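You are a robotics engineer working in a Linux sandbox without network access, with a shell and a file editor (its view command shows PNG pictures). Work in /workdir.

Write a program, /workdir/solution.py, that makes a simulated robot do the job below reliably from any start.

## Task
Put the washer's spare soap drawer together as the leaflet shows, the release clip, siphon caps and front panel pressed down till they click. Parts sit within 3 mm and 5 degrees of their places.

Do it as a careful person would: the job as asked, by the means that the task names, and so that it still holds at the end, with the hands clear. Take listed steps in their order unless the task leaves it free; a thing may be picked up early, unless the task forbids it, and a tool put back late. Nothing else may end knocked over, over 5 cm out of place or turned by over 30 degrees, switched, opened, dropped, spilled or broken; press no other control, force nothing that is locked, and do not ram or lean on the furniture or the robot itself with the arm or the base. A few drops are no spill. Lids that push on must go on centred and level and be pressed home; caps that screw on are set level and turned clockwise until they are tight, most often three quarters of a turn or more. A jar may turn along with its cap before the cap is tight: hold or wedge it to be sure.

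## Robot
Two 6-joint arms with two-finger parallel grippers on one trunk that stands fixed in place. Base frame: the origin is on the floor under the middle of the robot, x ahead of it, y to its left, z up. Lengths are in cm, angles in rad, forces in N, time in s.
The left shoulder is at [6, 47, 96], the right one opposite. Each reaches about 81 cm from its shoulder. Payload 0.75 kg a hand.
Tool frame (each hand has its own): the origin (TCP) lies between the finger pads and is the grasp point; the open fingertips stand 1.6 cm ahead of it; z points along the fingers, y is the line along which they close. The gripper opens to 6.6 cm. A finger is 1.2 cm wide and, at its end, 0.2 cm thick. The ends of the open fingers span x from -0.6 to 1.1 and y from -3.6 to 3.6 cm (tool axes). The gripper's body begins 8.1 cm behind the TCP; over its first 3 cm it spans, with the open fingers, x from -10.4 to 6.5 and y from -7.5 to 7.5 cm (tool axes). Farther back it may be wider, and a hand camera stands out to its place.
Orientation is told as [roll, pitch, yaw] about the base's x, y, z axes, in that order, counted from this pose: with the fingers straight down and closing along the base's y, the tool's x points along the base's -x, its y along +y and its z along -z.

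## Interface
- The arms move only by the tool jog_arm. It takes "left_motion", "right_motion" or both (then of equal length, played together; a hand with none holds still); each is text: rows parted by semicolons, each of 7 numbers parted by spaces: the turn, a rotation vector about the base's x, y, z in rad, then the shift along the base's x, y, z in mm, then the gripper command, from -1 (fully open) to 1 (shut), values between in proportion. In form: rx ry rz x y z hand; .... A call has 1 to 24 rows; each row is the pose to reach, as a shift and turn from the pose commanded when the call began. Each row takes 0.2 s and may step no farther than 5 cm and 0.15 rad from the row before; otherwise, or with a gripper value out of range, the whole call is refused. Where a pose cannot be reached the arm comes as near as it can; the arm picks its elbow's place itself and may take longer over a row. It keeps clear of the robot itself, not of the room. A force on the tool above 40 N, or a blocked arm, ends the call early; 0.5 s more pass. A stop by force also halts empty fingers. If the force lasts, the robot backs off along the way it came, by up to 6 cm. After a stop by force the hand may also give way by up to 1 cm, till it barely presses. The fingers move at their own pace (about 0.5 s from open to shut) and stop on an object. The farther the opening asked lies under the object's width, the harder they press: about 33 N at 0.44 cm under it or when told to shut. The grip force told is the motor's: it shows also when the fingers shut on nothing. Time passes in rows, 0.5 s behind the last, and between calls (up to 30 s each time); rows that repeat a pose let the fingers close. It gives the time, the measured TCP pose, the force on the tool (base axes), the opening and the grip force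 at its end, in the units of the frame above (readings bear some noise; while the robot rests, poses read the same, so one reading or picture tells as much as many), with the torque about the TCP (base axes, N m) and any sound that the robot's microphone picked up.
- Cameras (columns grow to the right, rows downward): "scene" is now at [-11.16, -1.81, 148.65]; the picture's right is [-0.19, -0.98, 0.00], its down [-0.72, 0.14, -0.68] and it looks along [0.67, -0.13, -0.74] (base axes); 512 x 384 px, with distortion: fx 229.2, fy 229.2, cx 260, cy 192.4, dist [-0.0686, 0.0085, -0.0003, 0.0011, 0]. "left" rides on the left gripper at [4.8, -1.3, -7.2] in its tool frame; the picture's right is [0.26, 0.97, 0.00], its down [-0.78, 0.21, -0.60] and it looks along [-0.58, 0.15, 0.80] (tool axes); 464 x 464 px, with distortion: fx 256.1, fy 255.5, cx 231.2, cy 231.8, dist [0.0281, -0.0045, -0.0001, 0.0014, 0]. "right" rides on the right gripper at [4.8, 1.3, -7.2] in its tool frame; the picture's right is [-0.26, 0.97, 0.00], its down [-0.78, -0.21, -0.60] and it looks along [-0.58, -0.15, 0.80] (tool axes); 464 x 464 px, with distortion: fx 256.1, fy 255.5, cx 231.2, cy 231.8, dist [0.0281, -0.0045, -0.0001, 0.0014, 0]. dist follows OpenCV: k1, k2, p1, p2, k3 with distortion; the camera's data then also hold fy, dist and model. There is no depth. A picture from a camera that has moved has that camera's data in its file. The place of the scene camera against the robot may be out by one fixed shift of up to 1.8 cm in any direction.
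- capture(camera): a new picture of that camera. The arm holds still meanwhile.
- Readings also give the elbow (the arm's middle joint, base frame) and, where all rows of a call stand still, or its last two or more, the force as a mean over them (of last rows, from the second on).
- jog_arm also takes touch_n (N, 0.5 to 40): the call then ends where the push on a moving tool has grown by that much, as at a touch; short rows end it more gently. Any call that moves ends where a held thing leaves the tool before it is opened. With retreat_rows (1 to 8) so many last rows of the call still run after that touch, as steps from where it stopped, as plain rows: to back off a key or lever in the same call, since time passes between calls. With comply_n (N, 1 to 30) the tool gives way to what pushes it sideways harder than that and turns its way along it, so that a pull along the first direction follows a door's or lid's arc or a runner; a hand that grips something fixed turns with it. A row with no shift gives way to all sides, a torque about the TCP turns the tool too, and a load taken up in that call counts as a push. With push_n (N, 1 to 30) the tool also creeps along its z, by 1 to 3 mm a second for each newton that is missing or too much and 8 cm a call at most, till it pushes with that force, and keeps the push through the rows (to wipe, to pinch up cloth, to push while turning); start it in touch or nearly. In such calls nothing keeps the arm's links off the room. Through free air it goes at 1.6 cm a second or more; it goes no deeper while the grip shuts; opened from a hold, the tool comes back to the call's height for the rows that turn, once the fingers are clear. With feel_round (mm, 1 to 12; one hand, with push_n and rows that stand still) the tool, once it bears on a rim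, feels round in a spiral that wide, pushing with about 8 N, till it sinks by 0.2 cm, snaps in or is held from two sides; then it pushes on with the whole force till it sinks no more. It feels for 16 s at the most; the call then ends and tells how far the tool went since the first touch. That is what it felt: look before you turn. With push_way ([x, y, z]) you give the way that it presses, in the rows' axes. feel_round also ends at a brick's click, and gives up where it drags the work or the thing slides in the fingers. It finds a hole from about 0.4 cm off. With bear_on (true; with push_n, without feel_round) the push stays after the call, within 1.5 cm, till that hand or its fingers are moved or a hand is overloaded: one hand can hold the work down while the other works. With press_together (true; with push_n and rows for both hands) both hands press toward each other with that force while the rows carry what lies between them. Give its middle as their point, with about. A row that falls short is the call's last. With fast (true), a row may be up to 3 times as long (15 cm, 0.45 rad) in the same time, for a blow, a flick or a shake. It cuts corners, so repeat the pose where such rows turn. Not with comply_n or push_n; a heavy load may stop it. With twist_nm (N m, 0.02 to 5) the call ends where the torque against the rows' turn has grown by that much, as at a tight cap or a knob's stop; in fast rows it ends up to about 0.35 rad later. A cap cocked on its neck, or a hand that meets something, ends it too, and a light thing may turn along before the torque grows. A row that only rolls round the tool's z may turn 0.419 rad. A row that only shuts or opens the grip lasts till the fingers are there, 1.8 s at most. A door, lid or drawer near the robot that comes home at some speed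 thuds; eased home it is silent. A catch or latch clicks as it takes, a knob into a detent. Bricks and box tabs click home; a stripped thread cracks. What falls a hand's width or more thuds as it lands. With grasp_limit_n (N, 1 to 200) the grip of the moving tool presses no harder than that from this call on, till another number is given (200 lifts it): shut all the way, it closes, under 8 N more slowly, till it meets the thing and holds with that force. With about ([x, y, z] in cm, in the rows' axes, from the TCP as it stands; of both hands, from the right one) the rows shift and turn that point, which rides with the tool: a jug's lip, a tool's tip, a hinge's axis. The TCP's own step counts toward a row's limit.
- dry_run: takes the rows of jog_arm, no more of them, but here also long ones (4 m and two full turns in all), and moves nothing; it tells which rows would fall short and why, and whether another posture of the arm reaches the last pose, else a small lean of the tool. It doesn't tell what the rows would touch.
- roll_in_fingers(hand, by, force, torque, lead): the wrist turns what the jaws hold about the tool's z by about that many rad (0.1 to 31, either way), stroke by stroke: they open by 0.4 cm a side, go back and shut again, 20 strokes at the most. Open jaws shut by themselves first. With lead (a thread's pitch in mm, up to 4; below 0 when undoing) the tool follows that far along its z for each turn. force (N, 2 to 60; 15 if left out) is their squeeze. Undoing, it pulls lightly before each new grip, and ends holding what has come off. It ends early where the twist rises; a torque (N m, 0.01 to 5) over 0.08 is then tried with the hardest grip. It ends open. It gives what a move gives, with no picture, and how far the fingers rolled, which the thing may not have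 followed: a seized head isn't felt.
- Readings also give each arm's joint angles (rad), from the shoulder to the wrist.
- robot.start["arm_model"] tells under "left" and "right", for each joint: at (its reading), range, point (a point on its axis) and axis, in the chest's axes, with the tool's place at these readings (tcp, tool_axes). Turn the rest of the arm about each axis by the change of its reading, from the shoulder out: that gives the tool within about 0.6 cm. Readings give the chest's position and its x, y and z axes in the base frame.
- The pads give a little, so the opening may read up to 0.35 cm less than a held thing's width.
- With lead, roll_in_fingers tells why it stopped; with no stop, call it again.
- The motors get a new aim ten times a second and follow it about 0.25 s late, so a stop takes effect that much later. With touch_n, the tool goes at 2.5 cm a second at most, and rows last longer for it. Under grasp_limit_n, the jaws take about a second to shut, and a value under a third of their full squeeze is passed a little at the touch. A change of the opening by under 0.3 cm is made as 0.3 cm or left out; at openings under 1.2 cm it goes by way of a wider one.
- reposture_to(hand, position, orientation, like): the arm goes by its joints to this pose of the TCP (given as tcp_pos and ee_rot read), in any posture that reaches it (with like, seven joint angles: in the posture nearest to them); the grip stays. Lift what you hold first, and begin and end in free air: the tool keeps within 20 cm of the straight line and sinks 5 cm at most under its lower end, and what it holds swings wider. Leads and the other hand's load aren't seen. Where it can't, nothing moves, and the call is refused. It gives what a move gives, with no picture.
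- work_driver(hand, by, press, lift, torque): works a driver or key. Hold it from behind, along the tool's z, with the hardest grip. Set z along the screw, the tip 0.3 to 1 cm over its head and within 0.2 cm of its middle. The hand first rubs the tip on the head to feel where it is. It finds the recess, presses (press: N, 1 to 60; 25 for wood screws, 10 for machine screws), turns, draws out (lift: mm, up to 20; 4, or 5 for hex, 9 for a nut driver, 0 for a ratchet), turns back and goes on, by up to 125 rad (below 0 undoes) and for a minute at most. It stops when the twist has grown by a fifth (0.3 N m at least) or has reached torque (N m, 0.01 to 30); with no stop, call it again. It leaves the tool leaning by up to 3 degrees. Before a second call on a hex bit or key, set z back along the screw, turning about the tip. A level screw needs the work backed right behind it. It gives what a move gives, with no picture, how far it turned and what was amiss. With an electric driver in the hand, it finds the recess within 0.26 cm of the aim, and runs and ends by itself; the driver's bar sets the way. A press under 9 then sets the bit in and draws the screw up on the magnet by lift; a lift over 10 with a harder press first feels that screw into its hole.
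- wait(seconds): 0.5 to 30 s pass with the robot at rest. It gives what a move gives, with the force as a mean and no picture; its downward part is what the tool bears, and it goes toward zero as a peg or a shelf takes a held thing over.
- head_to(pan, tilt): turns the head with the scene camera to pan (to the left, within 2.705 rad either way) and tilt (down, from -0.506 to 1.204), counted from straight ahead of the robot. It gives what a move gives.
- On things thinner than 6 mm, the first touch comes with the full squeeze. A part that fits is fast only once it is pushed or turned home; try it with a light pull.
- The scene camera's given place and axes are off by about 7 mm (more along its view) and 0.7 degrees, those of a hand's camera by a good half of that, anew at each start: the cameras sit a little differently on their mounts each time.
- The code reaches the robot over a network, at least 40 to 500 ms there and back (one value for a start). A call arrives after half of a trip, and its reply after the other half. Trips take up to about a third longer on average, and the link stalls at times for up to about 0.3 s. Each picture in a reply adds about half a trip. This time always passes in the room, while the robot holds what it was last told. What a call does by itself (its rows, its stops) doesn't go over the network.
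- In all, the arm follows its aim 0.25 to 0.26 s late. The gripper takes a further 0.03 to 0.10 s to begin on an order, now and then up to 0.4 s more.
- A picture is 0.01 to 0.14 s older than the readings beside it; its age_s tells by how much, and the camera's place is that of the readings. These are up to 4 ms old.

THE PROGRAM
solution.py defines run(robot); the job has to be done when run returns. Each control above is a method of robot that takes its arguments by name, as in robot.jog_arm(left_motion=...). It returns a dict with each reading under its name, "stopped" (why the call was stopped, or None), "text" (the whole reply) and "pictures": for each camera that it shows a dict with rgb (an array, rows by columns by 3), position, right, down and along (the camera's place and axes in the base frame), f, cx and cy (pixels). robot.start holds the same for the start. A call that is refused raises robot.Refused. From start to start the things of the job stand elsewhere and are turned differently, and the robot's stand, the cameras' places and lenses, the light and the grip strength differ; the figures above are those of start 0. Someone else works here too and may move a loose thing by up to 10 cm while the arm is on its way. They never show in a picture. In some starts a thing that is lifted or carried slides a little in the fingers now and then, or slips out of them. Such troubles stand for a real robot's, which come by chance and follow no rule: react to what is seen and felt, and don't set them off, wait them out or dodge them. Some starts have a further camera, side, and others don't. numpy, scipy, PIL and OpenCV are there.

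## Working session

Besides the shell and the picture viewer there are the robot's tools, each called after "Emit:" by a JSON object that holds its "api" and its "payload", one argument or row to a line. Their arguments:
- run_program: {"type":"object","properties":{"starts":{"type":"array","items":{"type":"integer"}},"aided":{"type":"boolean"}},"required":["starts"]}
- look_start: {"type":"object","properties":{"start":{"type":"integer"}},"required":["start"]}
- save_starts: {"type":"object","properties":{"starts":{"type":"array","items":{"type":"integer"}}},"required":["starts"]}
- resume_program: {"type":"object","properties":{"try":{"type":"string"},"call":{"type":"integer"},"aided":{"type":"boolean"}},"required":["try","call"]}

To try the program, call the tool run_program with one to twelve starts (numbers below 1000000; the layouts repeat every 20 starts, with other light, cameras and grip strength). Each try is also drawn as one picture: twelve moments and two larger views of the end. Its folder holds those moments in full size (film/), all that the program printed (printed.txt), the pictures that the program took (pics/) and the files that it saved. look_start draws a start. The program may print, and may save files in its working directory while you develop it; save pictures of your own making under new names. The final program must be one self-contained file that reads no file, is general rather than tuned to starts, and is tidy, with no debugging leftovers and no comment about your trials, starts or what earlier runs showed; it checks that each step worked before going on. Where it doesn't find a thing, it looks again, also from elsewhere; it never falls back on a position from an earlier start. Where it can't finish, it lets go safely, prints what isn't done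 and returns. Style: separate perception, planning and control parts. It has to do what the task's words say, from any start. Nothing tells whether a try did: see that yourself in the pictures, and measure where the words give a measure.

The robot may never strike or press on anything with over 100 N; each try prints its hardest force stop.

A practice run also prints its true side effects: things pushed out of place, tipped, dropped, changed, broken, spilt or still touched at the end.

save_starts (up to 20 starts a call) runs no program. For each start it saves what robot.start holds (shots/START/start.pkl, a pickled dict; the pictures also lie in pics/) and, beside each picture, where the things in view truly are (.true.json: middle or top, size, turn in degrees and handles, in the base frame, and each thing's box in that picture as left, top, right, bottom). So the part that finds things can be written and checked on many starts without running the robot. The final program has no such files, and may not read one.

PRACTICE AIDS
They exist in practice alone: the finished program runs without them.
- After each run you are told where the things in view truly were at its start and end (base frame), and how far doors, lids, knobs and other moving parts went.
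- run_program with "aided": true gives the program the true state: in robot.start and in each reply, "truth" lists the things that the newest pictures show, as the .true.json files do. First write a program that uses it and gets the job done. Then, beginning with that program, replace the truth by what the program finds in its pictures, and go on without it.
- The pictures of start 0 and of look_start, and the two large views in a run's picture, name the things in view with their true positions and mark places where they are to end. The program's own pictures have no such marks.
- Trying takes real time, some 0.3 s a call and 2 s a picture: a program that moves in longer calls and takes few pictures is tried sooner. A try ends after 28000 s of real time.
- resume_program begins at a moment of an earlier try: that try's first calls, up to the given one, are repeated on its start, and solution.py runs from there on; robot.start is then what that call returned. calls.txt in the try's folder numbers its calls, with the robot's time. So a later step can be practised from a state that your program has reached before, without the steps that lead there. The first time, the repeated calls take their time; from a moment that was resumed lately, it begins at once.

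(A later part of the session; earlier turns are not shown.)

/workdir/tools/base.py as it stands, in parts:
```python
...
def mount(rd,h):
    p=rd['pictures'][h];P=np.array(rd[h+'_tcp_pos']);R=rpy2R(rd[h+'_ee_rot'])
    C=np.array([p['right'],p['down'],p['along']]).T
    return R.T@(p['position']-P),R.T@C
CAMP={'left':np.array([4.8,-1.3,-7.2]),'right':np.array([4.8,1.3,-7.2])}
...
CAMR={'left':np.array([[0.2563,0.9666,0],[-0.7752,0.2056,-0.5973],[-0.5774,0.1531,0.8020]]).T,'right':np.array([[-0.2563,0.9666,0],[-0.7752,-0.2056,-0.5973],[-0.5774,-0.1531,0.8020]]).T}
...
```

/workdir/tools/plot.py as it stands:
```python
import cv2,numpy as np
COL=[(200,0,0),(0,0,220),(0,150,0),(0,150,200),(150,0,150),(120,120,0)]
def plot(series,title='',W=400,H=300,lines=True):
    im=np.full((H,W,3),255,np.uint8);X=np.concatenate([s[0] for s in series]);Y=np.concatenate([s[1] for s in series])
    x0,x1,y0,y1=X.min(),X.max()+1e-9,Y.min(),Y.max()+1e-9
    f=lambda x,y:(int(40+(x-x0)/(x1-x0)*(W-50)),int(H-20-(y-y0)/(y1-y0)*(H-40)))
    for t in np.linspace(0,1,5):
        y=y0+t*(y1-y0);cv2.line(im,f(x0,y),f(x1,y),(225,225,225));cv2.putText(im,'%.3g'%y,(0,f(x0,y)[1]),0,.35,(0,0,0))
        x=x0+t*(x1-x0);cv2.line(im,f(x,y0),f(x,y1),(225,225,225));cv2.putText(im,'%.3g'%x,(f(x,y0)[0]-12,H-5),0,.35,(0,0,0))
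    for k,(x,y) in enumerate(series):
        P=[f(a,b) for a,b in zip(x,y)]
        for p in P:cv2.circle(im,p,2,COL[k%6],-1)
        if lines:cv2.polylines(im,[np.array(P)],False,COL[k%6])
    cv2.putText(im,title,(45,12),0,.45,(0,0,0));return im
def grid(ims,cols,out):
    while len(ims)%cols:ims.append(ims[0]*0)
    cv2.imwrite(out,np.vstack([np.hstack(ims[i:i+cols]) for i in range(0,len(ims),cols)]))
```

View /workdir/v/a.png

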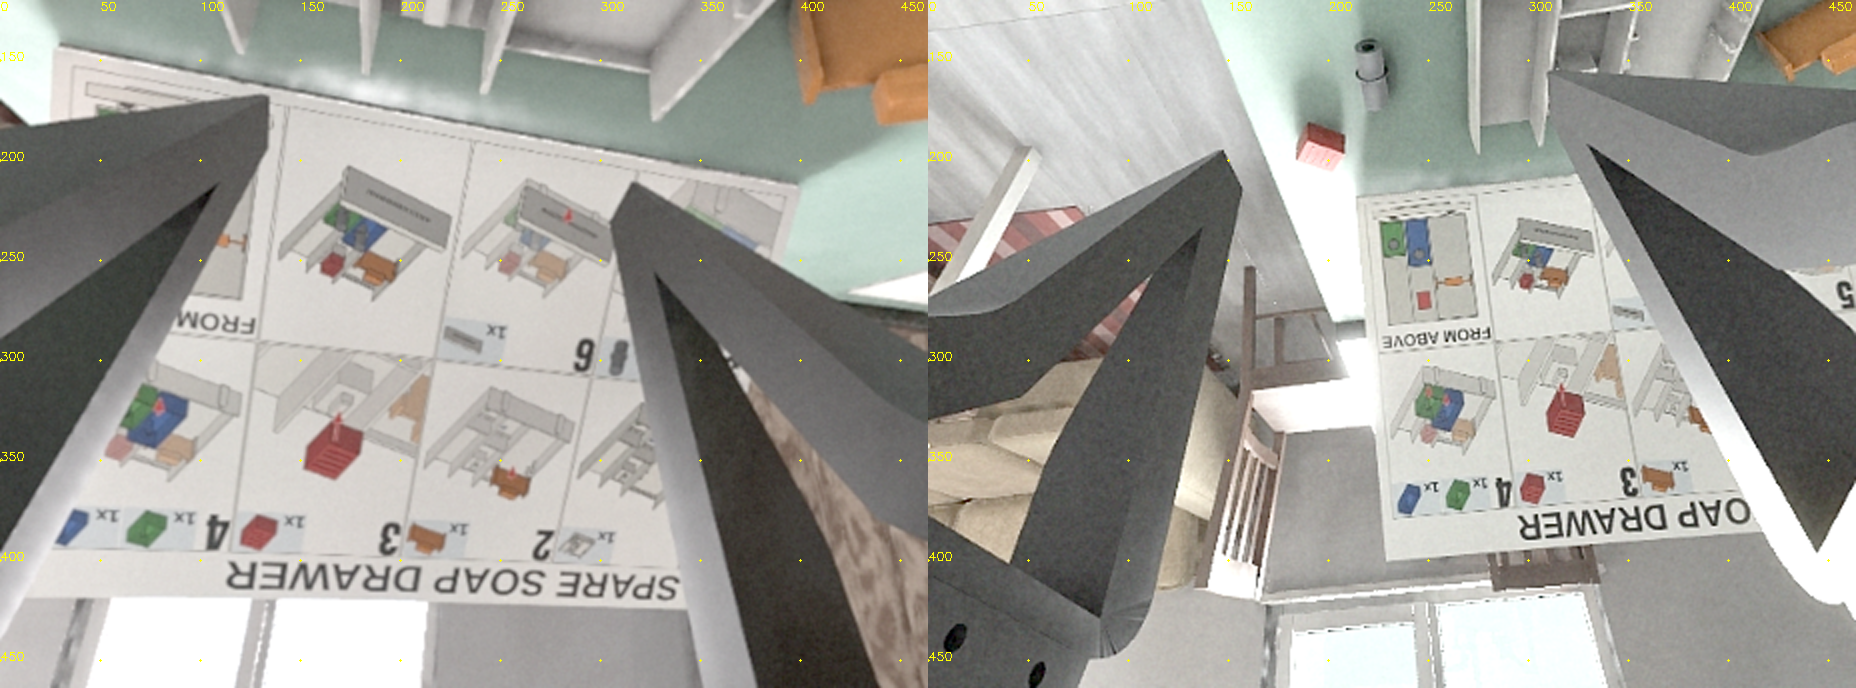

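```bash
mkdir -p /workdir/src; cd /workdir; cat > src/a_geometry.py <<'E'
import itertools

import cv2
import numpy as np
from scipy.spatial.transform import Rotation


# ======================================================================================
# Rigid motions: 4 x 4 matrices, lengths in cm
# ======================================================================================

X, Y, Z = np.eye(3)


def frame(place=(0, 0, 0), axes=None):
    pose = np.eye(4)
    pose[:3, 3] = place
    if axes is not None:
        pose[:3, :3] = axes
    return pose


def turn(vector, place=(0, 0, 0)):
    """The pose turned by a rotation vector and standing at a place."""
    return frame(place, cv2.Rodrigues(np.asarray(vector, float))[0])


def inverse(pose):
    return frame(-pose[:3, :3].T @ pose[:3, 3], pose[:3, :3].T)


def carry(pose, points):
    return np.asarray(points, float) @ pose[:3, :3].T + pose[:3, 3]


def turn_of(pose):
    return Rotation.from_matrix(pose[:3, :3]).as_rotvec()


def gap(a, b):
    """Distance and angle between two poses."""
    return np.linalg.norm(a[:3, 3] - b[:3, 3]), np.linalg.norm(turn_of(inverse(a) @ b))


def shifted(pose, by):
    return frame(by) @ pose


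def heading(vector):
    return np.arctan2(vector[1], vector[0])


def wrap(angle):
    return (angle + np.pi) % (2 * np.pi) - np.pi


def unit(vectors):
    return vectors / np.maximum(np.linalg.norm(vectors, axis=-1, keepdims=True), 1e-12)


E
cat > src/b_shape.py <<'E'
# ======================================================================================
# Shapes: unions of boxes and upright cylinders, with the edges that a camera can see
# ======================================================================================

class Shape:
    """boxes: (x0, x1, y0, y1, z0, z1); rods: (x, y, radius, z0, z1);
    rings: circles drawn on a face, (x, y, radius, z); lines: further edges, (from, to)."""

    def __init__(self, boxes=(), rods=(), rings=(), lines=(), step=0.25, pale_tops=False):
        spans = np.sort(np.array(boxes, float).reshape(-1, 3, 2), axis=2)
        self.low, self.high = spans[:, :, 0], spans[:, :, 1]
        self.rods = np.array(rods, float).reshape(-1, 5)
        self.step = step
        rims = [(x, y, r, z) for x, y, r, z0, z1 in self.rods for z in (z0, z1)]
        found = [edge for box in zip(self.low, self.high) for edge in self._box_edges(*box, pale_tops)]
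        found += [self._circle(*circle) for circle in rims + list(rings)]
        found += [self._line(*np.array(line, float)) for line in lines]
        self.points, self.tangents, self.pale = (np.concatenate(column) for column in zip(*found))

    def _line(self, start, end, pale=(0, 0, 0)):
        count = max(1, int(np.linalg.norm(end - start) / self.step))
        points = start + np.outer((np.arange(count) + 0.5) / count, end - start)
        return points, np.tile(unit(end - start), (count, 1)), np.tile(pale, (count, 1))

    def _circle(self, x, y, radius, z):
        angles = np.linspace(0, 2 * np.pi, max(12, int(2 * np.pi * radius / self.step)), endpoint=False)
        out = np.c_[np.cos(angles), np.sin(angles), 0 * angles]
        return (x, y, z) + radius * out, np.cross(Z, out), 0 * out

    def _box_edges(self, low, high, pale_tops):
        """The stretches of a box's edges that are outer edges of the whole shape."""
        for along, side_a, side_b in itertools.product(range(3), (-1, 1), (-1, 1)):
            a, b = [axis for axis in range(3) if axis != along]
            out_a, out_b = side_a * np.eye(3)[a], side_b * np.eye(3)[b]
            start = np.where(out_a + out_b > 0, high, low)
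            end = np.where(np.arange(3) == along, high, start)
            edge = self._line(start, end, -out_a if pale_tops and out_b[2] > 0 else (0, 0, 0))
            probes = (out_a + out_b, out_a - out_b, out_b - out_a)
            free = np.all([self.distance(edge[0] + 0.02 * probe) > 0 for probe in probes], axis=0)
            yield tuple(column[free] for column in edge)

    def distance(self, points):
        """Distance of points from the solid; below zero inside."""
        beyond = np.maximum(self.low - points[:, None], points[:, None] - self.high)
        each = [np.linalg.norm(np.maximum(beyond, 0), axis=2) + np.minimum(beyond.max(axis=2), 0)]
        for x, y, radius, z0, z1 in self.rods:
            beyond = np.c_[np.hypot(points[:, 0] - x, points[:, 1] - y) - radius,
                           np.maximum(z0 - points[:, 2], points[:, 2] - z1)]
            each.append(np.linalg.norm(np.maximum(beyond, 0), axis=1) + np.minimum(beyond.max(axis=1), 0))
        return np.column_stack(each).min(axis=1)

    def hides(self, points, eye, slack=0.02):
        """Whether the solid, shrunk by slack, lies between the eye and each point."""
        rays = points - eye
        rays[np.abs(rays) < 1e-9] = 1e-9
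        ends = [(side - eye) / rays[:, None] for side in (self.low + slack, self.high - slack)]
        enter, leave = np.minimum(*ends).max(axis=2), np.maximum(*ends).min(axis=2)
        hidden = ((enter < leave) & (enter < 1) & (leave > 0)).any(axis=1)
        for x, y, radius, z0, z1 in self.rods:
            off = eye[:2] - (x, y)
            a, b = (rays[:, :2] ** 2).sum(axis=1), rays[:, :2] @ off
            root = np.sqrt(np.maximum(b * b - a * (off @ off - (radius - slack) ** 2), 0))
            ends = [(z - eye[2]) / rays[:, 2] for z in (z0 + slack, z1 - slack)]
            enter = np.maximum((-b - root) / a, np.minimum(*ends))
            leave = np.minimum((-b + root) / a, np.maximum(*ends))
            hidden |= (enter < leave) & (enter < 1) & (leave > 0)
        return hidden

    def edges(self, eye):
        """Edge points with tangents and the way to their pale side, rods' outlines included."""
        found = [(self.points, self.tangents, self.pale)]
        for x, y, radius, z0, z1 in self.rods:
            off = eye[:2] - (x, y)
            spread = np.arccos(min(1, radius / (np.linalg.norm(off) + 1e-9)))
            for angle in heading(off) + np.array([-spread, spread]):
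                foot = np.array([x + radius * np.cos(angle), y + radius * np.sin(angle), z0])
                found.append(self._line(foot, foot + (z1 - z0) * Z))
        return [np.concatenate(column) for column in zip(*found)]


E
cat > src/d_view.py <<'E'
# ======================================================================================
# Perception: pictures, and fitting shapes to their edges
# ======================================================================================

class View:
    """One picture. `pose` is the best knowledge of the camera's place in the base frame."""

    def __init__(self, picture):
        self.rgb = picture["rgb"].astype(np.float32)
        self.height, self.width = self.rgb.shape[:2]
        self.focal = np.array([picture["f"], picture.get("fy", picture["f"])])
        self.centre = np.array([picture["cx"], picture["cy"]])
        self.lens = np.array(picture.get("dist", np.zeros(5)), float)
        axes = np.array([picture["right"], picture["down"], picture["along"]]).T
        self.pose = frame(picture["position"], Rotation.from_matrix(axes).as_matrix())
        self.blocked = np.zeros((self.height, self.width), bool)
        smooth = cv2.GaussianBlur(self.rgb, (0, 0), 0.6)
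        level = cv2.GaussianBlur(self.rgb.mean(axis=2), (0, 0), 8)[..., None]
        self.slopes = [cv2.Scharr(smooth, -1, *order) / 32 / (0.35 * np.sqrt(level + 10))
                       for order in ((1, 0), (0, 1))]

    def pixels(self, points):
        """Pixels of points that are given in the camera's frame."""
        flat = np.clip(points[:, :2] / np.maximum(points[:, 2:], 0.1), -1.8, 1.8)
        k1, k2, p1, p2, k3 = self.lens
        x, y = flat.T
        r2 = x * x + y * y
        skew = np.c_[2 * p1 * x * y + p2 * (r2 + 2 * x * x), p1 * (r2 + 2 * y * y) + 2 * p2 * x * y]
        return (flat * (1 + r2 * (k1 + r2 * (k2 + r2 * k3)))[:, None] + skew) * self.focal + self.centre

    def rays(self, pixels):
        """Directions, in the camera's frame, in which pixels look."""
        matrix = np.array([[self.focal[0], 0, self.centre[0]], [0, self.focal[1], self.centre[1]], [0, 0, 1]])
        flat = cv2.undistortPoints(np.array(pixels, float).reshape(-1, 1, 2), matrix, self.lens)[:, 0]
        return np.c_[flat, np.ones(len(flat))]

    def shows(self, pixels, margin=3):
        inside = np.all((pixels > margin) & (pixels < np.array([self.width, self.height]) - 1 - margin), axis=1)
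        cells = np.round(pixels * inside[:, None]).astype(int)
        return inside & ~self.blocked[cells[:, 1], cells[:, 0]]

    def sample(self, image, pixels, mode=cv2.INTER_LINEAR):
        return cv2.remap(image, pixels.astype(np.float32), None, mode, borderMode=cv2.BORDER_REPLICATE)

    def edge_peaks(self, pixels, normals, signs, reach, keep=4):
        """The strongest edges across each pixel, as offsets and as weights from 0 to 1.
        Where a sign is given, only edges that get paler that way count."""
        steps = np.arange(-reach - 1, reach + 2)
        along = np.c_[-normals[:, 1], normals[:, 0]]
        grid = pixels[:, None] + steps[:, None] * normals[:, None]
        gx, gy = (sum(self.sample(slope, grid + side * along[:, None], cv2.INTER_CUBIC) for side in (-1.3, 0, 1.3)) / 3
                  for slope in self.slopes)
        across = gx * normals[:, :1, None] + gy * normals[:, 1:, None]
        askew = np.linalg.norm(gx * along[:, :1, None] + gy * along[:, 1:, None], axis=2)
        signed = across @ (1.0, 0.35, 0.35) * signs[:, None]
        strength = np.where(signs[:, None] == 0, np.linalg.norm(across, axis=2), signed)
        before, here, after = strength[:, :-2], strength[:, 1:-1], strength[:, 2:]
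        offsets = steps[1:-1] + 0.5 * (before - after) / np.minimum(before + after - 2 * here, -1e-6)
        clean = np.where((here > before) & (here >= after), np.maximum(here - askew[:, 1:-1], 0), 0)
        best = np.argsort(-clean, axis=1)[:, :keep]
        clean = np.take_along_axis(clean, best, 1)
        return np.where(clean > 0, np.take_along_axis(offsets, best, 1), 0), clean ** 2 / (clean ** 2 + 1.5 ** 2)


def seen_edges(view, shape, pose, others=()):
    """The edge points of a shape that a view shows: their places in the base frame, their
    pixels, normals in the picture, signs, and each pixel's move along its normal per cm."""
    to_camera = inverse(view.pose) @ pose
    eye = inverse(to_camera)[:3, 3]
    points, tangents, pale = shape.edges(eye)
    near = carry(to_camera, points)
    pixels = view.pixels(near)
    keep = np.flatnonzero((near[:, 2] > 1) & view.shows(pixels))
    keep = keep[~shape.hides(points[keep], eye)]
    for other, other_pose in others:
        to_other = inverse(other_pose) @ pose
        keep = keep[~other.hides(carry(to_other, points[keep]), carry(to_other, eye), slack=-0.08)]
    near, pixels = near[keep], pixels[keep]
    moves = np.stack([view.pixels(near + 0.01 * axis) - pixels for axis in np.eye(3)], axis=2) / 0.01
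    along = np.einsum("nij,nj->ni", moves, tangents[keep] @ to_camera[:3, :3].T)
    normals = unit(np.c_[-along[:, 1], along[:, 0]])
    rates = np.einsum("ni,nij->nj", normals, moves) @ view.pose[:3, :3].T
    signs = np.sign(np.einsum("nj,nj->n", rates, pale[keep] @ pose[:3, :3].T))
    return carry(pose, points[keep]), pixels, normals, signs, rates


class Fit:
    """A fitted pose, the share of its edge points that lie on an edge, and how many do."""

    def __init__(self, pose, share=0.0, count=0.0):
        self.pose, self.share, self.count = pose, share, count


def fit_shape(views, shape, start, leeway, about=None, others=(), reaches=(8, 4, 2, 2)):
    """Moves a shape from its start pose onto the edges in the views. leeway: how far it is
    expected to turn about and shift along the axes of the frame `about` (its own, if none)."""
    about = start if about is None else about
    prior = np.diag(1 / np.square(leeway))
    change, result = np.zeros(6), Fit(start)
    for reach in reaches:
        rows, offsets, weights = [], [], []
        for view in views:
            points, pixels, normals, signs, rates = seen_edges(view, shape, result.pose, others)
            if len(points):
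                local = rates @ about[:3, :3]
                rows.append(np.c_[np.cross(carry(inverse(about), points) - change[3:], local), local])
                for pile, new in zip((offsets, weights), view.edge_peaks(pixels, normals, signs, reach)):
                    pile.append(new)
        if sum(map(len, rows)) < 8:
            return Fit(start)
        rows, offsets, weights = map(np.concatenate, (rows, offsets, weights))
        step = np.zeros(6)
        for width in np.geomspace(0.6 * reach, max(0.6, 0.2 * reach), 8):
            match = weights * np.exp(-0.5 * ((offsets - (rows @ step)[:, None]) / width) ** 2)
            match /= (match.sum(axis=1, keepdims=True) + 0.25) * (2 * width) ** 2
            step = np.linalg.solve(rows.T * match.sum(axis=1) @ rows + prior,
                                   rows.T @ (match * offsets).sum(axis=1) - prior @ change)
        change = np.r_[turn_of(turn(step[:3]) @ turn(change[:3])), change[3:] + step[3:]]
        on_edge = (weights * np.exp(-0.5 * ((offsets - (rows @ step)[:, None]) / 0.8) ** 2)).max(axis=1)
        result = Fit(about @ turn(change[:3], change[3:]) @ inverse(about) @ start, on_edge.mean(), on_edge.sum())
    return result


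E
cat > tools/dev.py <<'E'
import sys,glob,pickle,json,os
sys.path.insert(0,'/workdir/tools')
exec(''.join(open(f).read() for f in sorted(glob.glob('/workdir/src/*.py'))))
np.set_printoptions(precision=2,suppress=True,linewidth=200)
def load(f):return pickle.load(open(f if f.startswith('/') else '/workdir/'+f,'rb'))
def overlay(view,items,z=2,crop=None,title='',gain=True):
    im=view.rgb[:,:,::-1].copy();im[view.blocked]*=0.7
    if gain:im=np.clip((im/np.percentile(im,99))**0.8*230,0,255)
    im=cv2.resize(im.astype(np.uint8),None,fx=z,fy=z,interpolation=cv2.INTER_CUBIC);allp=[]
    for k,(sh,T) in enumerate(items):
        px=seen_edges(view,sh,T,[o for j,o in enumerate(items) if j!=k])[1];allp.append(px)
        for u,v in px:cv2.circle(im,(int(((u+.5)*z-.5)*16),int(((v+.5)*z-.5)*16)),12,[(0,0,255),(0,255,255),(255,0,255),(255,255,0)][k%4],-1,cv2.LINE_AA,4)
    if crop:
        c=np.array(crop[1:]) if len(crop)>1 else (allp[0].min(0)+allp[0].max(0))/2 if len(allp[0]) else np.array([232,232])
        im=cv2.getRectSubPix(im,(int(crop[0]*z),)*2,tuple(np.round(c*z)-.5))
    cv2.putText(im,title,(5,16),0,.5,(0,255,255),1);return im
from plot import plot,grid
E
cat > /tmp/f1.py <<'E'
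exec(open('/workdir/tools/dev.py').read())
from base import CAMR,CAMP
L=load('runs/006_start0/log.pkl');v=View(L[15]['pic']);M=frame(CAMP['left'],CAMR['left'])
def tri(a,b):
    o1=M[:3,3]*[1,-1,1];d1=(v.rays([a])[0]@M[:3,:3].T)*[1,-1,1];o2=M[:3,3];d2=v.rays([b])[0]@M[:3,:3].T
    t=np.linalg.lstsq(np.c_[d1,-d2],o2-o1,rcond=None)[0];return o1+t[0]*d1,o2+t[1]*d2
for n,a,b in[('A',(133,168),(316,211)),('B',(134,192),(305,232)),('H',(108,212),(328,256))]:print(n,tri(a,b))
def onp(a,y):
    d=v.rays([a])[0]@M[:3,:3].T;return M[:3,3]+d*(y-M[1,3])/d[1]
for a in[(133,168),(134,192),(0,446),(108,212),(0,290),(0,395),(0,235)]:print(a,onp(a,-3.3))
for a in[(316,211),(305,232),(351,464),(328,256),(378,464),(372,305),(464,385),(439,323)]:print(a,onp(a,3.3))
ims=[]
for i in(2,4,6,5):
    im=overlay(View(L[i]['pic']),[],1)
    for x in range(0,464,50):
        for y in range(100,464,50):cv2.circle(im,(x,y),1,(0,255,255),-1)
    ims.append(im[100:])
grid(ims,4,'/workdir/v/a.png')
E
python3 /tmp/f1.py
```

```text
A (array([-0.39,  4.17,  3.02]), array([-0.37,  4.17,  3.03]))
B (array([-1.34,  4.01,  2.72]), array([-1.42,  4.01,  2.68]))
H (array([-0.99,  4.25,  0.47]), array([-0.94,  4.24,  0.52]))
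(133, 168) [ 1.19 -3.3  -0.09]
(134, 192) [ 0.27 -3.3   0.12]
(0, 446) [-0.62 -3.3  -6.01]
(108, 212) [ 0.87 -3.3  -1.99]
(0, 290) [ 1.83 -3.3  -5.17]
(0, 395) [ 0.3 -3.3 -5.7]
(0, 235) [ 2.48 -3.3  -4.94]
(316, 211) [0.45 3.3  1.4 ]
(305, 232) [-0.59  3.3   1.36]
(351, 464) [-2.01  3.3  -5.59]
(328, 256) [ 0.04  3.3  -0.8 ]
(378, 464) [-1.1   3.3  -5.76]
(372, 305) [ 0.69  3.3  -3.25]
(464, 385) [ 1.52  3.3  -5.35]
(439, 323) [ 1.81  3.3  -4.45]
```

View /workdir/v/a.png

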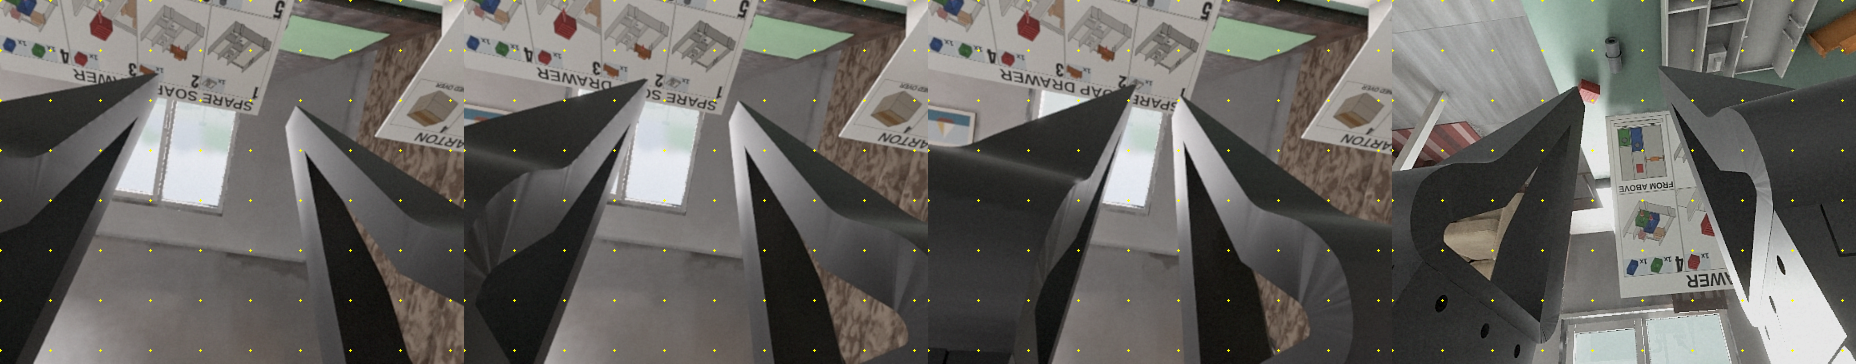

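```bash
cd /workdir; cat > /tmp/f2.py <<'E'
exec(open('/workdir/tools/dev.py').read())
from base import CAMR,CAMP
from scipy.optimize import least_squares
L=load('runs/006_start0/log.pkl');v=View(L[15]['pic']);M={h:frame(CAMP[h],CAMR[h]) for h in CAMP}
# finger: tip corners A,B, back corner K; base points at fixed z
par=dict(ax=.8,bx=-.3,az=1.6,cx=-1.5,cy=0,ex=2.2,ey=0,dx=1.9,dy=1.3,hx=.3,hz=-.8,h1x=-.6,h2x=.9,ky=.15,kx=.8,ay=0)
def lines(p):
    A=(p['ax'],p['ay'],p['az']);B=(p['bx'],p['ay'],p['az']);hy=lambda z:p['ay']+(p['cy']-p['ay'])*(p['az']-z)/(p['az']+5);H=(p['hx'],hy(p['hz']),p['hz'])
    return dict(tip=(B,A),far=(B,(p['cx'],p['cy'],-5)),near=(A,(p['ex'],p['ey'],-3)),back=((p['kx'],p['ky'],p['az']),(p['dx'],p['dy'],-3)),hf=(H,(p['h1x'],hy(-5),-5)),hn=(H,(p['h2x'],hy(-3),-3)))
obs=[(6.6,-1,dict(tip=[(133,168),(134,192)],far=[(134,192),(0,446)],back=[(130,167),(0,187)],near=[(133,168),(0,235)],hf=[(108,212),(0,395)],hn=[(108,212),(0,290)])),
(6.6,1,dict(tip=[(316,211),(305,232)],far=[(305,232),(351,464)],back=[(319,212),(464,295)],near=[(316,211),(439,323)],hf=[(328,256),(378,464)],hn=[(328,256),(372,305)])),
(3.3,-1,dict(tip=[(181,180)],far=[(76,464)],back=[(179,179),(0,235)],near=[(181,180),(106,268)])),
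(3.3,1,dict(tip=[(274,201),(265,222)],far=[(265,222),(291,464)],near=[(274,201),(358,303)],hf=[(282,246)],hn=[(282,246)])),
(1.61,-1,dict(tip=[(203,185)],back=[(201,184),(47,245)])),(1.61,1,dict(tip=[(253,196)],back=[(255,196),(422,315)],near=[(253,196),(322,305)],far=[(260,464)]))]
def ld(view,C,seg,w,s,px):
    P=carry(inverse(C),(np.array(seg)+[0,w/2,0])*[1,s,1]);n=unit(np.cross(P[0],P[1]));r=view.rays(px);return r@n/np.linalg.norm(n[:2])*256
x0=np.array(list(par.values()))
def f(x):
    p=dict(zip(par,x));l=lines(p);C=frame(x[-3:])@M['left']@turn(x[-6:-3]);r=[x[-6:-3]/.005,x[-3:]/.4,(x[:-6]-x0)/.5,[(p['az']-1.6)*30,(p['ax']+p['bx']-.5)*30,p['ay']*30]]
    for w,s,d in obs:
        for n,px in d.items():r.append(ld(v,C,l[n],w,s,px))
    return np.concatenate(r)
s=least_squares(f,np.r_[x0,np.zeros(6)],loss='soft_l1');par=dict(zip(par,s.x));print({k:round(float(a),2) for k,a in par.items()},s.x[-6:],np.std(s.fun))
def fshape(p,w):
    return Shape(lines=[(np.array(l)+[0,w/2,0])*[1,s,1] for s in(-1,1) for l in lines(p).values()],step=.1)
groups=[('left',[(L[i]['pic'],L[i]['read']['left_width']) for i in(0,2,4,15,20)]),('right',[(L[i]['pic'],L[i]['read']['right_width']) for i in(1,3,5,10,11,13)])]
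for i in range(1,20):
    st=load(f'shots/{i}/start.pkl');groups+=[(h,[(st['pictures'][h],6.6)]) for h in M]
G=[]
for h,pics in groups:
    V=[(View(p),w) for p,w in pics];vv,w=V[0];vv.pose=M[h];sh=fshape(par,w)
    best=max((fit_shape([vv],sh,frame((dx,dy,0)),[.007]*3+[.4]*3,about=M[h],reaches=(14,8,4,2)) for dx in(-.4,.4) for dy in(-.4,.4)),key=lambda f:f.count)
    G.append([h,V,inverse(best.pose)@M[h]])
for it in range(4):
    l=lines(par);data=[]
    for g,(h,V,C) in enumerate(G):
        for vv,w in V:
            vv.pose=C
            for s in(-1,1):
                for n,seg in l.items():
                    sh=Shape(lines=[(np.array(seg)+[0,w/2,0])*[1,s,1]],step=.12);P,px,nm,sg,rt=seen_edges(vv,sh,np.eye(4))
                    if len(P)<3:continue
                    o,wt=vv.edge_peaks(px,nm,sg,3 if it<2 else 2);k=wt[:,0]>.3
                    if k.sum()>2:data.append((g,vv,n,w,s,vv.rays(px[k]+nm[k]*o[k,:1])))
    names=list(par);x0=np.array(list(par.values()));n=len(x0)
    def f(x):
        p=dict(zip(names,x));l=lines(p);d=x[n:].reshape(-1,6);Cs=[inverse(frame(d[g,3:])@M[G[g][0]]@turn(d[g,:3])) for g in range(len(G))];r=[(d/([.005]*3+[.25]*3)).ravel(),(x[:n]-x0)/.5]
        for g,vv,nm,w,s,ry in data:
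            P=carry(Cs[g],(np.array(l[nm])+[0,w/2,0])*[1,s,1]);N=np.cross(P[0],P[1]);r.append(ry@N/np.linalg.norm(N[:2])*256)
        return np.concatenate(r)
    d0=np.array([np.r_[turn_of(inverse(M[h])@C),C[:3,3]-M[h][:3,3]] for h,V,C in G])
    from scipy.sparse import lil_matrix
    m=len(f(np.r_[x0,d0.ravel()]));S=lil_matrix((m,n+d0.size),dtype=int);S[:,:n]=1;k=d0.size+n
    for j in range(d0.size):S[j,n+j]=1
    for g,_,_,_,_,ry in data:S[k:k+len(ry),n+6*g:n+6*g+6]=1;k+=len(ry)
    s=least_squares(f,np.r_[x0,d0.ravel()],loss='cauchy',f_scale=.6,jac_sparsity=S,x_scale='jac',max_nfev=25);par=dict(zip(names,s.x));d=s.x[n:].reshape(-1,6)
    for g in range(len(G)):G[g][2]=frame(d[g,3:])@M[G[g][0]]@turn(d[g,:3])
    print({k:round(float(a),3) for k,a in par.items()},np.median(np.abs(s.fun)),'\n',d.mean(0)*[57,57,57,1,1,1],d.std(0)*[57,57,57,1,1,1])
print(d[:2]*[57,57,57,1,1,1])
pickle.dump((par,[g[2] for g in G]),open('/tmp/fing.pkl','wb'))
grid([overlay(G[g][1][k][0],[(fshape(par,G[g][1][k][1]),np.eye(4))],1)[100:] for g,k in[(0,3),(0,2),(1,0),(1,2),(2,0),(3,0),(8,0),(9,0)]],4,'/workdir/v/a.png')
E
time python3 /tmp/f2.py
```

```text
{'ax': 0.77, 'bx': -0.27, 'az': 1.59, 'cx': -2.78, 'cy': 0.79, 'ex': 1.61, 'ey': 0.53, 'dx': 1.79, 'dy': 2.0, 'hx': 0.14, 'hz': -0.29, 'h1x': -1.67, 'h2x': 0.64, 'ky': 0.31, 'kx': 0.73, 'ay': 0.1} [-0.    0.    0.01  0.23  0.2   0.4 ] 1.2726362565697962
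{'ax': 0.78, 'bx': -0.273, 'az': 1.608, 'cx': -2.725, 'cy': 0.788, 'ex': 1.626, 'ey': 0.589, 'dx': 1.773, 'dy': 2.004, 'hx': 0.105, 'hz': -0.233, 'h1x': -1.656, 'h2x': 0.647, 'ky': 0.33, 'kx': 0.731, 'ay': 0.1} 0.25816623684699647 
 [ 0.   -0.04  0.13  0.14 -0.03 -0.39] [0.28 0.82 0.45 0.3  0.45 0.54]
{'ax': 0.779, 'bx': -0.272, 'az': 1.608, 'cx': -2.714, 'cy': 0.784, 'ex': 1.621, 'ey': 0.612, 'dx': 1.768, 'dy': 2.021, 'hx': 0.107, 'hz': -0.228, 'h1x': -1.648, 'h2x': 0.65, 'ky': 0.336, 'kx': 0.731, 'ay': 0.098} 0.2146863386086101 
 [-0.   -0.04  0.12  0.15 -0.03 -0.38] [0.28 0.83 0.45 0.3  0.45 0.54]
{'ax': 0.775, 'bx': -0.27, 'az': 1.609, 'cx': -2.708, 'cy': 0.78, 'ex': 1.618, 'ey': 0.623, 'dx': 1.765, 'dy': 2.035, 'hx': 0.11, 'hz': -0.227, 'h1x': -1.643, 'h2x': 0.654, 'ky': 0.336, 'kx': 0.732, 'ay': 0.097} 0.19292176371672926 
 [-0.01 -0.04  0.12  0.15 -0.03 -0.37] [0.27 0.84 0.45 0.31 0.45 0.54]
{'ax': 0.775, 'bx': -0.268, 'az': 1.609, 'cx': -2.702, 'cy': 0.776, 'ex': 1.615, 'ey': 0.628, 'dx': 1.762, 'dy': 2.046, 'hx': 0.112, 'hz': -0.226, 'h1x': -1.638, 'h2x': 0.656, 'ky': 0.334, 'kx': 0.733, 'ay': 0.096} 0.1882805156588242 
 [-0.01 -0.04  0.12  0.15 -0.03 -0.37] [0.27 0.84 0.45 0.31 0.45 0.55]
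[[-0.17  0.64  0.17  0.21  0.09  0.38]
 [-0.18 -1.51  0.65 -0.39  0.61  0.46]]
real	1m0.043s
user	1m8.641s
sys	0m0.909s
```

View /workdir/v/a.png

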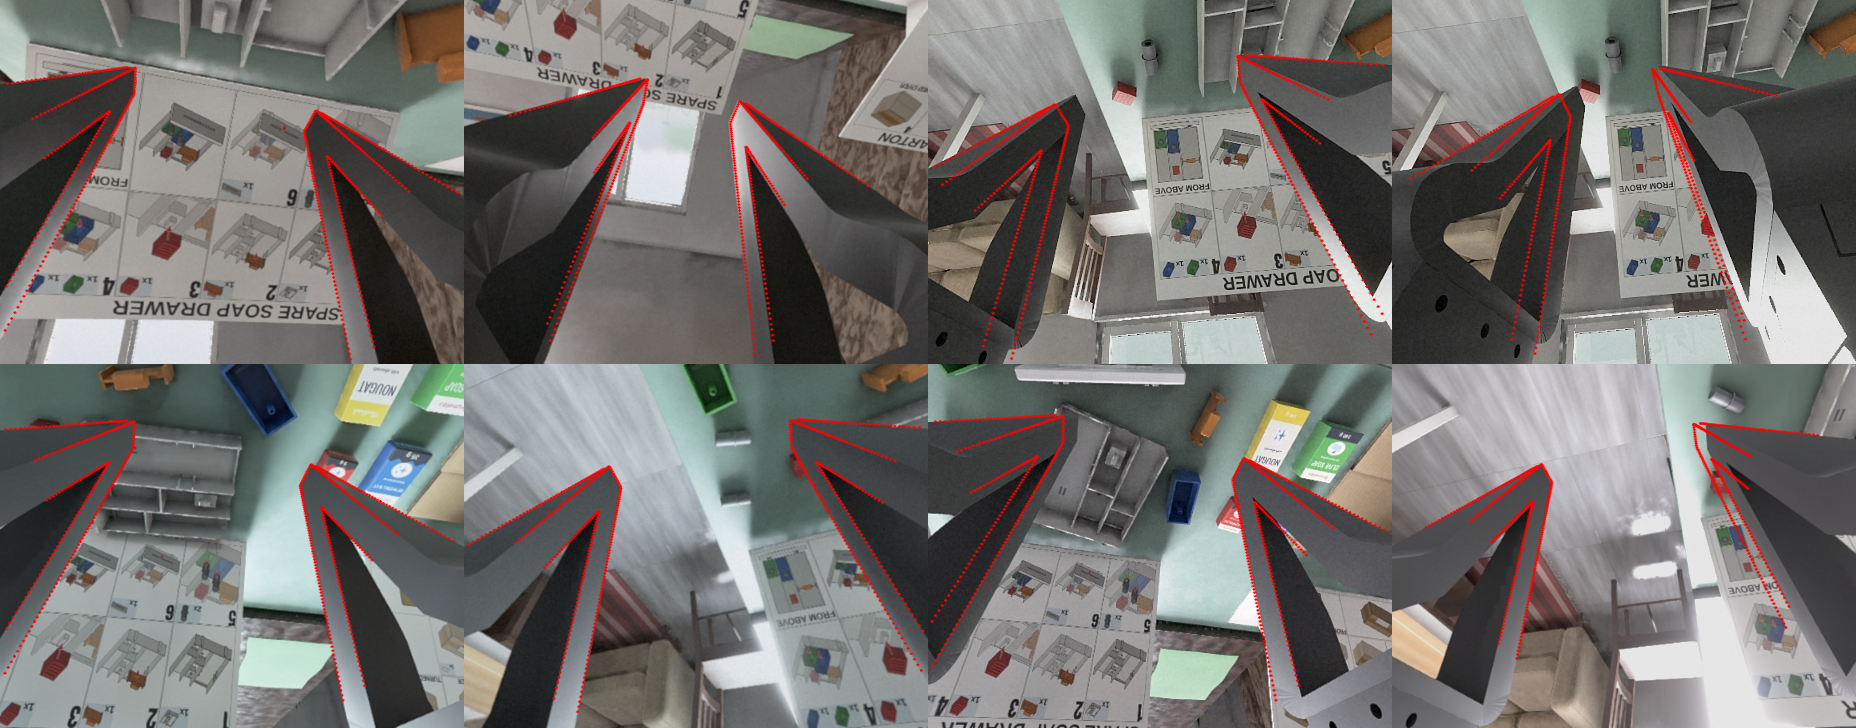

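```bash
cd /workdir; python3 - <<'E'
s=open('/tmp/f2.py').read()
s=s.replace("fit_shape([vv],sh,frame((dx,dy,0)),[.007]*3+[.4]*3,about=M[h],reaches=(14,8,4,2)) for dx in(-.4,.4) for dy in(-.4,.4))","fit_shape([vv],sh,frame(M[h][:3,:3]@d),[.007]*3+[.3]*3,about=M[h],reaches=(10,6,3,2)) for d in itertools.product((-.6,-.2,.2,.6),(-.6,-.2,.2,.6),(-.6,0,.6)))")
s=s.replace("print(d[:2]*","print(d[:12]*").replace("[.25]*3","[.3]*3")
s=s.replace("    G.append(","    print(h[0],round(best.share,2),end=' ')\n    G.append(")
open('/tmp/f2.py','w').write(s)
E
time python3 /tmp/f2.py
```

```text
{'ax': 0.77, 'bx': -0.27, 'az': 1.59, 'cx': -2.78, 'cy': 0.79, 'ex': 1.61, 'ey': 0.53, 'dx': 1.79, 'dy': 2.0, 'hx': 0.14, 'hz': -0.29, 'h1x': -1.67, 'h2x': 0.64, 'ky': 0.31, 'kx': 0.73, 'ay': 0.1} [-0.    0.    0.01  0.23  0.2   0.4 ] 1.2726362565697962
l 0.74 r 0.71 l 0.66 r 0.65 l 0.62 r 0.69 l 0.71 r 0.73 l 0.68 r 0.73 l 0.62 r 0.65 l 0.66 r 0.72 l 0.59 r 0.7 l 0.64 r 0.73 l 0.69 r 0.7 l 0.6 r 0.69 l 0.67 r 0.72 l 0.68 r 0.75 l 0.66 r 0.74 l 0.61 r 0.72 l 0.62 r 0.73 l 0.69 r 0.73 l 0.65 r 0.7 l 0.64 r 0.75 l 0.64 r 0.76 {'ax': 0.772, 'bx': -0.262, 'az': 1.601, 'cx': -2.722, 'cy': 0.786, 'ex': 1.621, 'ey': 0.617, 'dx': 1.775, 'dy': 2.002, 'hx': 0.11, 'hz': -0.22, 'h1x': -1.654, 'h2x': 0.652, 'ky': 0.324, 'kx': 0.735, 'ay': 0.092} 0.1944712521518069 
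 [-0.08  0.08  0.03  0.08 -0.06 -0.36] [0.2  0.33 0.27 0.29 0.29 0.39]
{'ax': 0.774, 'bx': -0.259, 'az': 1.6, 'cx': -2.708, 'cy': 0.779, 'ex': 1.619, 'ey': 0.625, 'dx': 1.77, 'dy': 2.017, 'hx': 0.115, 'hz': -0.217, 'h1x': -1.645, 'h2x': 0.657, 'ky': 0.324, 'kx': 0.738, 'ay': 0.088} 0.15374264161189166 
 [-0.09  0.08  0.02  0.08 -0.06 -0.35] [0.2  0.33 0.27 0.29 0.29 0.39]
{'ax': 0.774, 'bx': -0.257, 'az': 1.601, 'cx': -2.699, 'cy': 0.773, 'ex': 1.617, 'ey': 0.63, 'dx': 1.766, 'dy': 2.034, 'hx': 0.118, 'hz': -0.218, 'h1x': -1.638, 'h2x': 0.662, 'ky': 0.321, 'kx': 0.739, 'ay': 0.086} 0.1442086976480731 
 [-0.09  0.08  0.02  0.08 -0.06 -0.34] [0.2  0.33 0.27 0.29 0.29 0.39]
{'ax': 0.775, 'bx': -0.254, 'az': 1.6, 'cx': -2.693, 'cy': 0.77, 'ex': 1.616, 'ey': 0.631, 'dx': 1.762, 'dy': 2.046, 'hx': 0.12, 'hz': -0.218, 'h1x': -1.633, 'h2x': 0.666, 'ky': 0.317, 'kx': 0.741, 'ay': 0.084} 0.14167285222322495 
 [-0.09  0.08  0.02  0.08 -0.06 -0.34] [0.2  0.33 0.27 0.29 0.29 0.39]
[[-0.22  0.65  0.17  0.21  0.09  0.4 ]
 [ 0.42 -0.29 -0.4   0.11  0.2  -1.06]
 [ 0.09  0.63  0.25 -0.    0.27 -0.05]
 [-0.24 -0.38  0.47 -0.08 -0.16  0.22]
 [-0.06  0.32  0.11 -0.07 -0.75 -0.3 ]
 [ 0.06 -0.2   0.03  0.36  0.03 -0.14]
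 [ 0.02  0.12 -0.09 -0.02 -0.27 -0.51]
 [-0.11 -0.01 -0.02  0.82 -0.03 -0.73]
 [-0.14  0.19 -0.27  0.02 -0.03 -0.77]
 [-0.15 -0.37 -0.23  0.3   0.12 -0.65]
 [-0.23  0.2   0.33 -0.36 -0.46 -0.27]
 [-0.2   0.08  0.04 -0.21 -0.18  0.43]]
real	1m32.741s
user	1m41.195s
sys	0m0.845s
```

View /workdir/v/a.png

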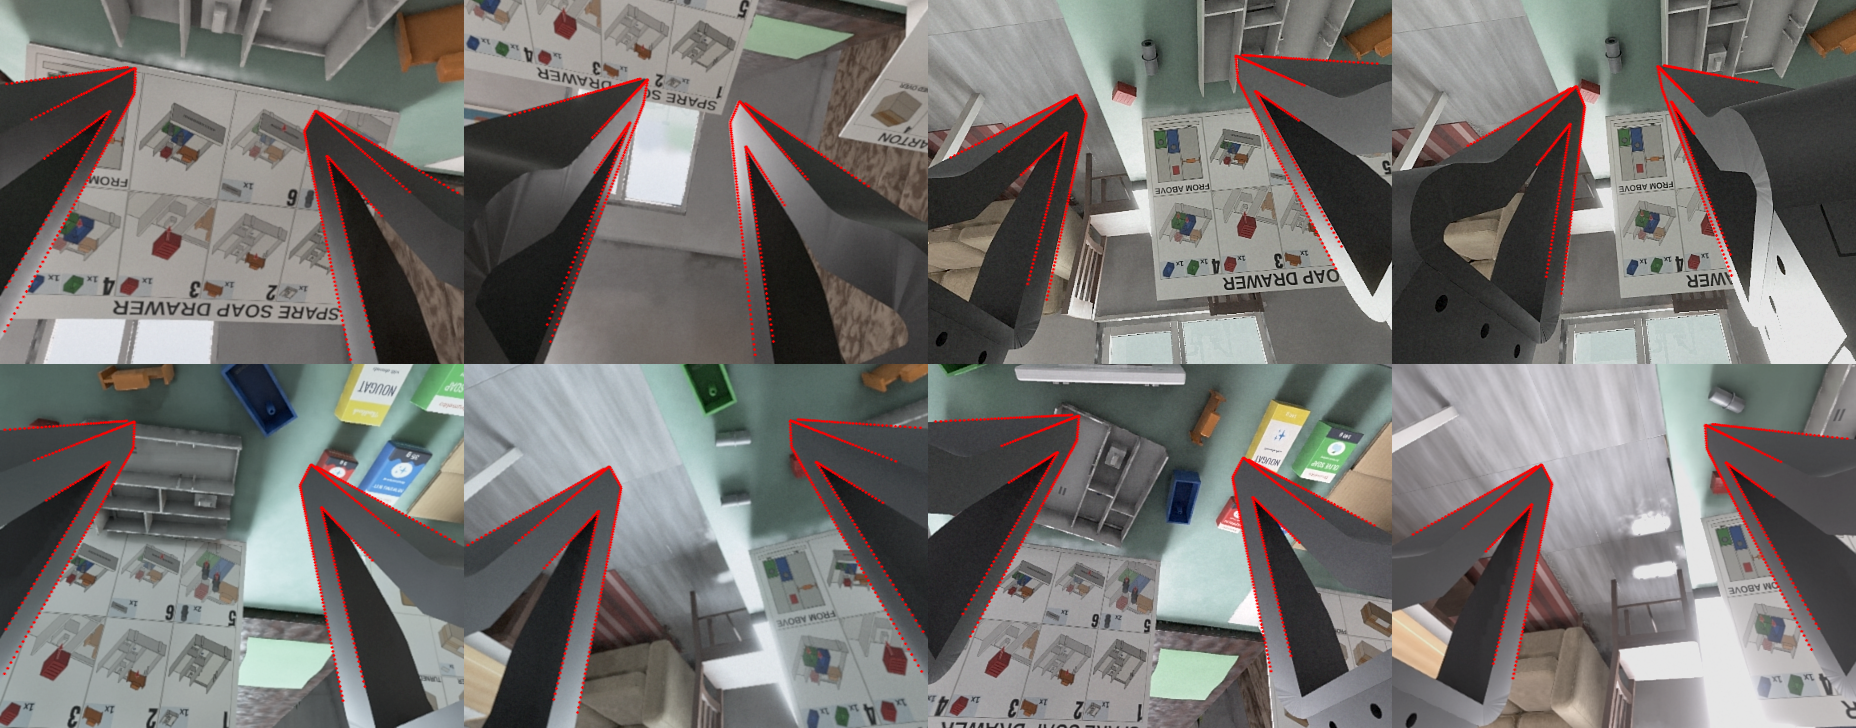

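```bash
cd /workdir; cat >> tools/dev.py <<'E'
def gauss_newton(f,x,n,groups,size=6,iters=8,scale=.6,nprior=0):
    "x: n shared params, then blocks; groups: block index of each residual (-1 none)"
    x=np.array(x,float)
    for it in range(iters):
        r=f(x);J=np.zeros((len(r),len(x)));m=np.flatnonzero(groups>=0)
        for j in range(n):
            y=x.copy();y[j]+=1e-5;J[:,j]=(f(y)-r)/1e-5
        for j in range(size):
            y=x.copy();y[n+j::size]+=1e-6;J[m,n+groups[m]*size+j]=((f(y)-r)/1e-6)[m]
        w=1/(1+(r/scale)**2);w[:nprior]=1;H=J.T*w@J+1e-6*np.eye(len(x));x-=np.linalg.solve(H,J.T@(w*r))
    return x,f(x),np.sqrt(np.diag(np.linalg.inv(H)))*.5
E
python3 - <<'E'
s=open('/tmp/f2.py').read()
a=s.index("    from scipy.sparse");b=s.index("    for g in range(len(G)):G[g][2]")
s=s[:a]+"""    gr=np.r_[np.repeat(np.arange(len(G)),6),-np.ones(n,int),np.concatenate([[t[0]]*len(t[5]) for t in data])]
    x,res,sd=gauss_newton(f,np.r_[x0,d0.ravel()],n,gr,nprior=d0.size+n,iters=4);par=dict(zip(names,x));d=x[n:].reshape(-1,6)
"""+s[b:].replace("s.fun","res").replace("print(d[:12]","print(sd[:n],d[:2]")
s=s.replace("    best=max(","    if 0:best=max(").replace("    print(h[0],round(best.share,2),end=' ')\n","").replace("inverse(best.pose)@M[h]","OLD[1][len(G)]").replace("G=[]","G=[];OLD=load('/tmp/fing.pkl');par=OLD[0]")
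open('/tmp/f3.py','w').write(s)
E
time python3 /tmp/f3.py | tail -5
```

```text
 [ 0.04  0.08  0.    0.   -0.06 -0.  ] [0.2  0.21 0.25 0.28 0.26 0.38]
{'ax': 0.79, 'bx': -0.221, 'az': 1.748, 'cx': -2.601, 'cy': 0.649, 'ex': 1.669, 'ey': 0.533, 'dx': 1.74, 'dy': 2.209, 'hx': 0.163, 'hz': -0.055, 'h1x': -1.579, 'h2x': 0.753, 'ky': 0.252, 'kx': 0.753, 'ay': 0.009} 0.10629121904417677 
 [ 0.04  0.08  0.    0.   -0.06 -0.  ] [0.2  0.21 0.25 0.28 0.26 0.38]
[0.02 0.02 0.02 0.02 0.   0.02 0.   0.02 0.01 0.02 0.02 0.02 0.02 0.01 0.02 0.  ] [[-0.06  0.24  0.3   0.12  0.2   0.73]
 [ 0.6   0.18 -0.58 -0.03  0.05 -0.57]]
real	0m13.706s
user	0m14.932s
sys	0m0.984s
```

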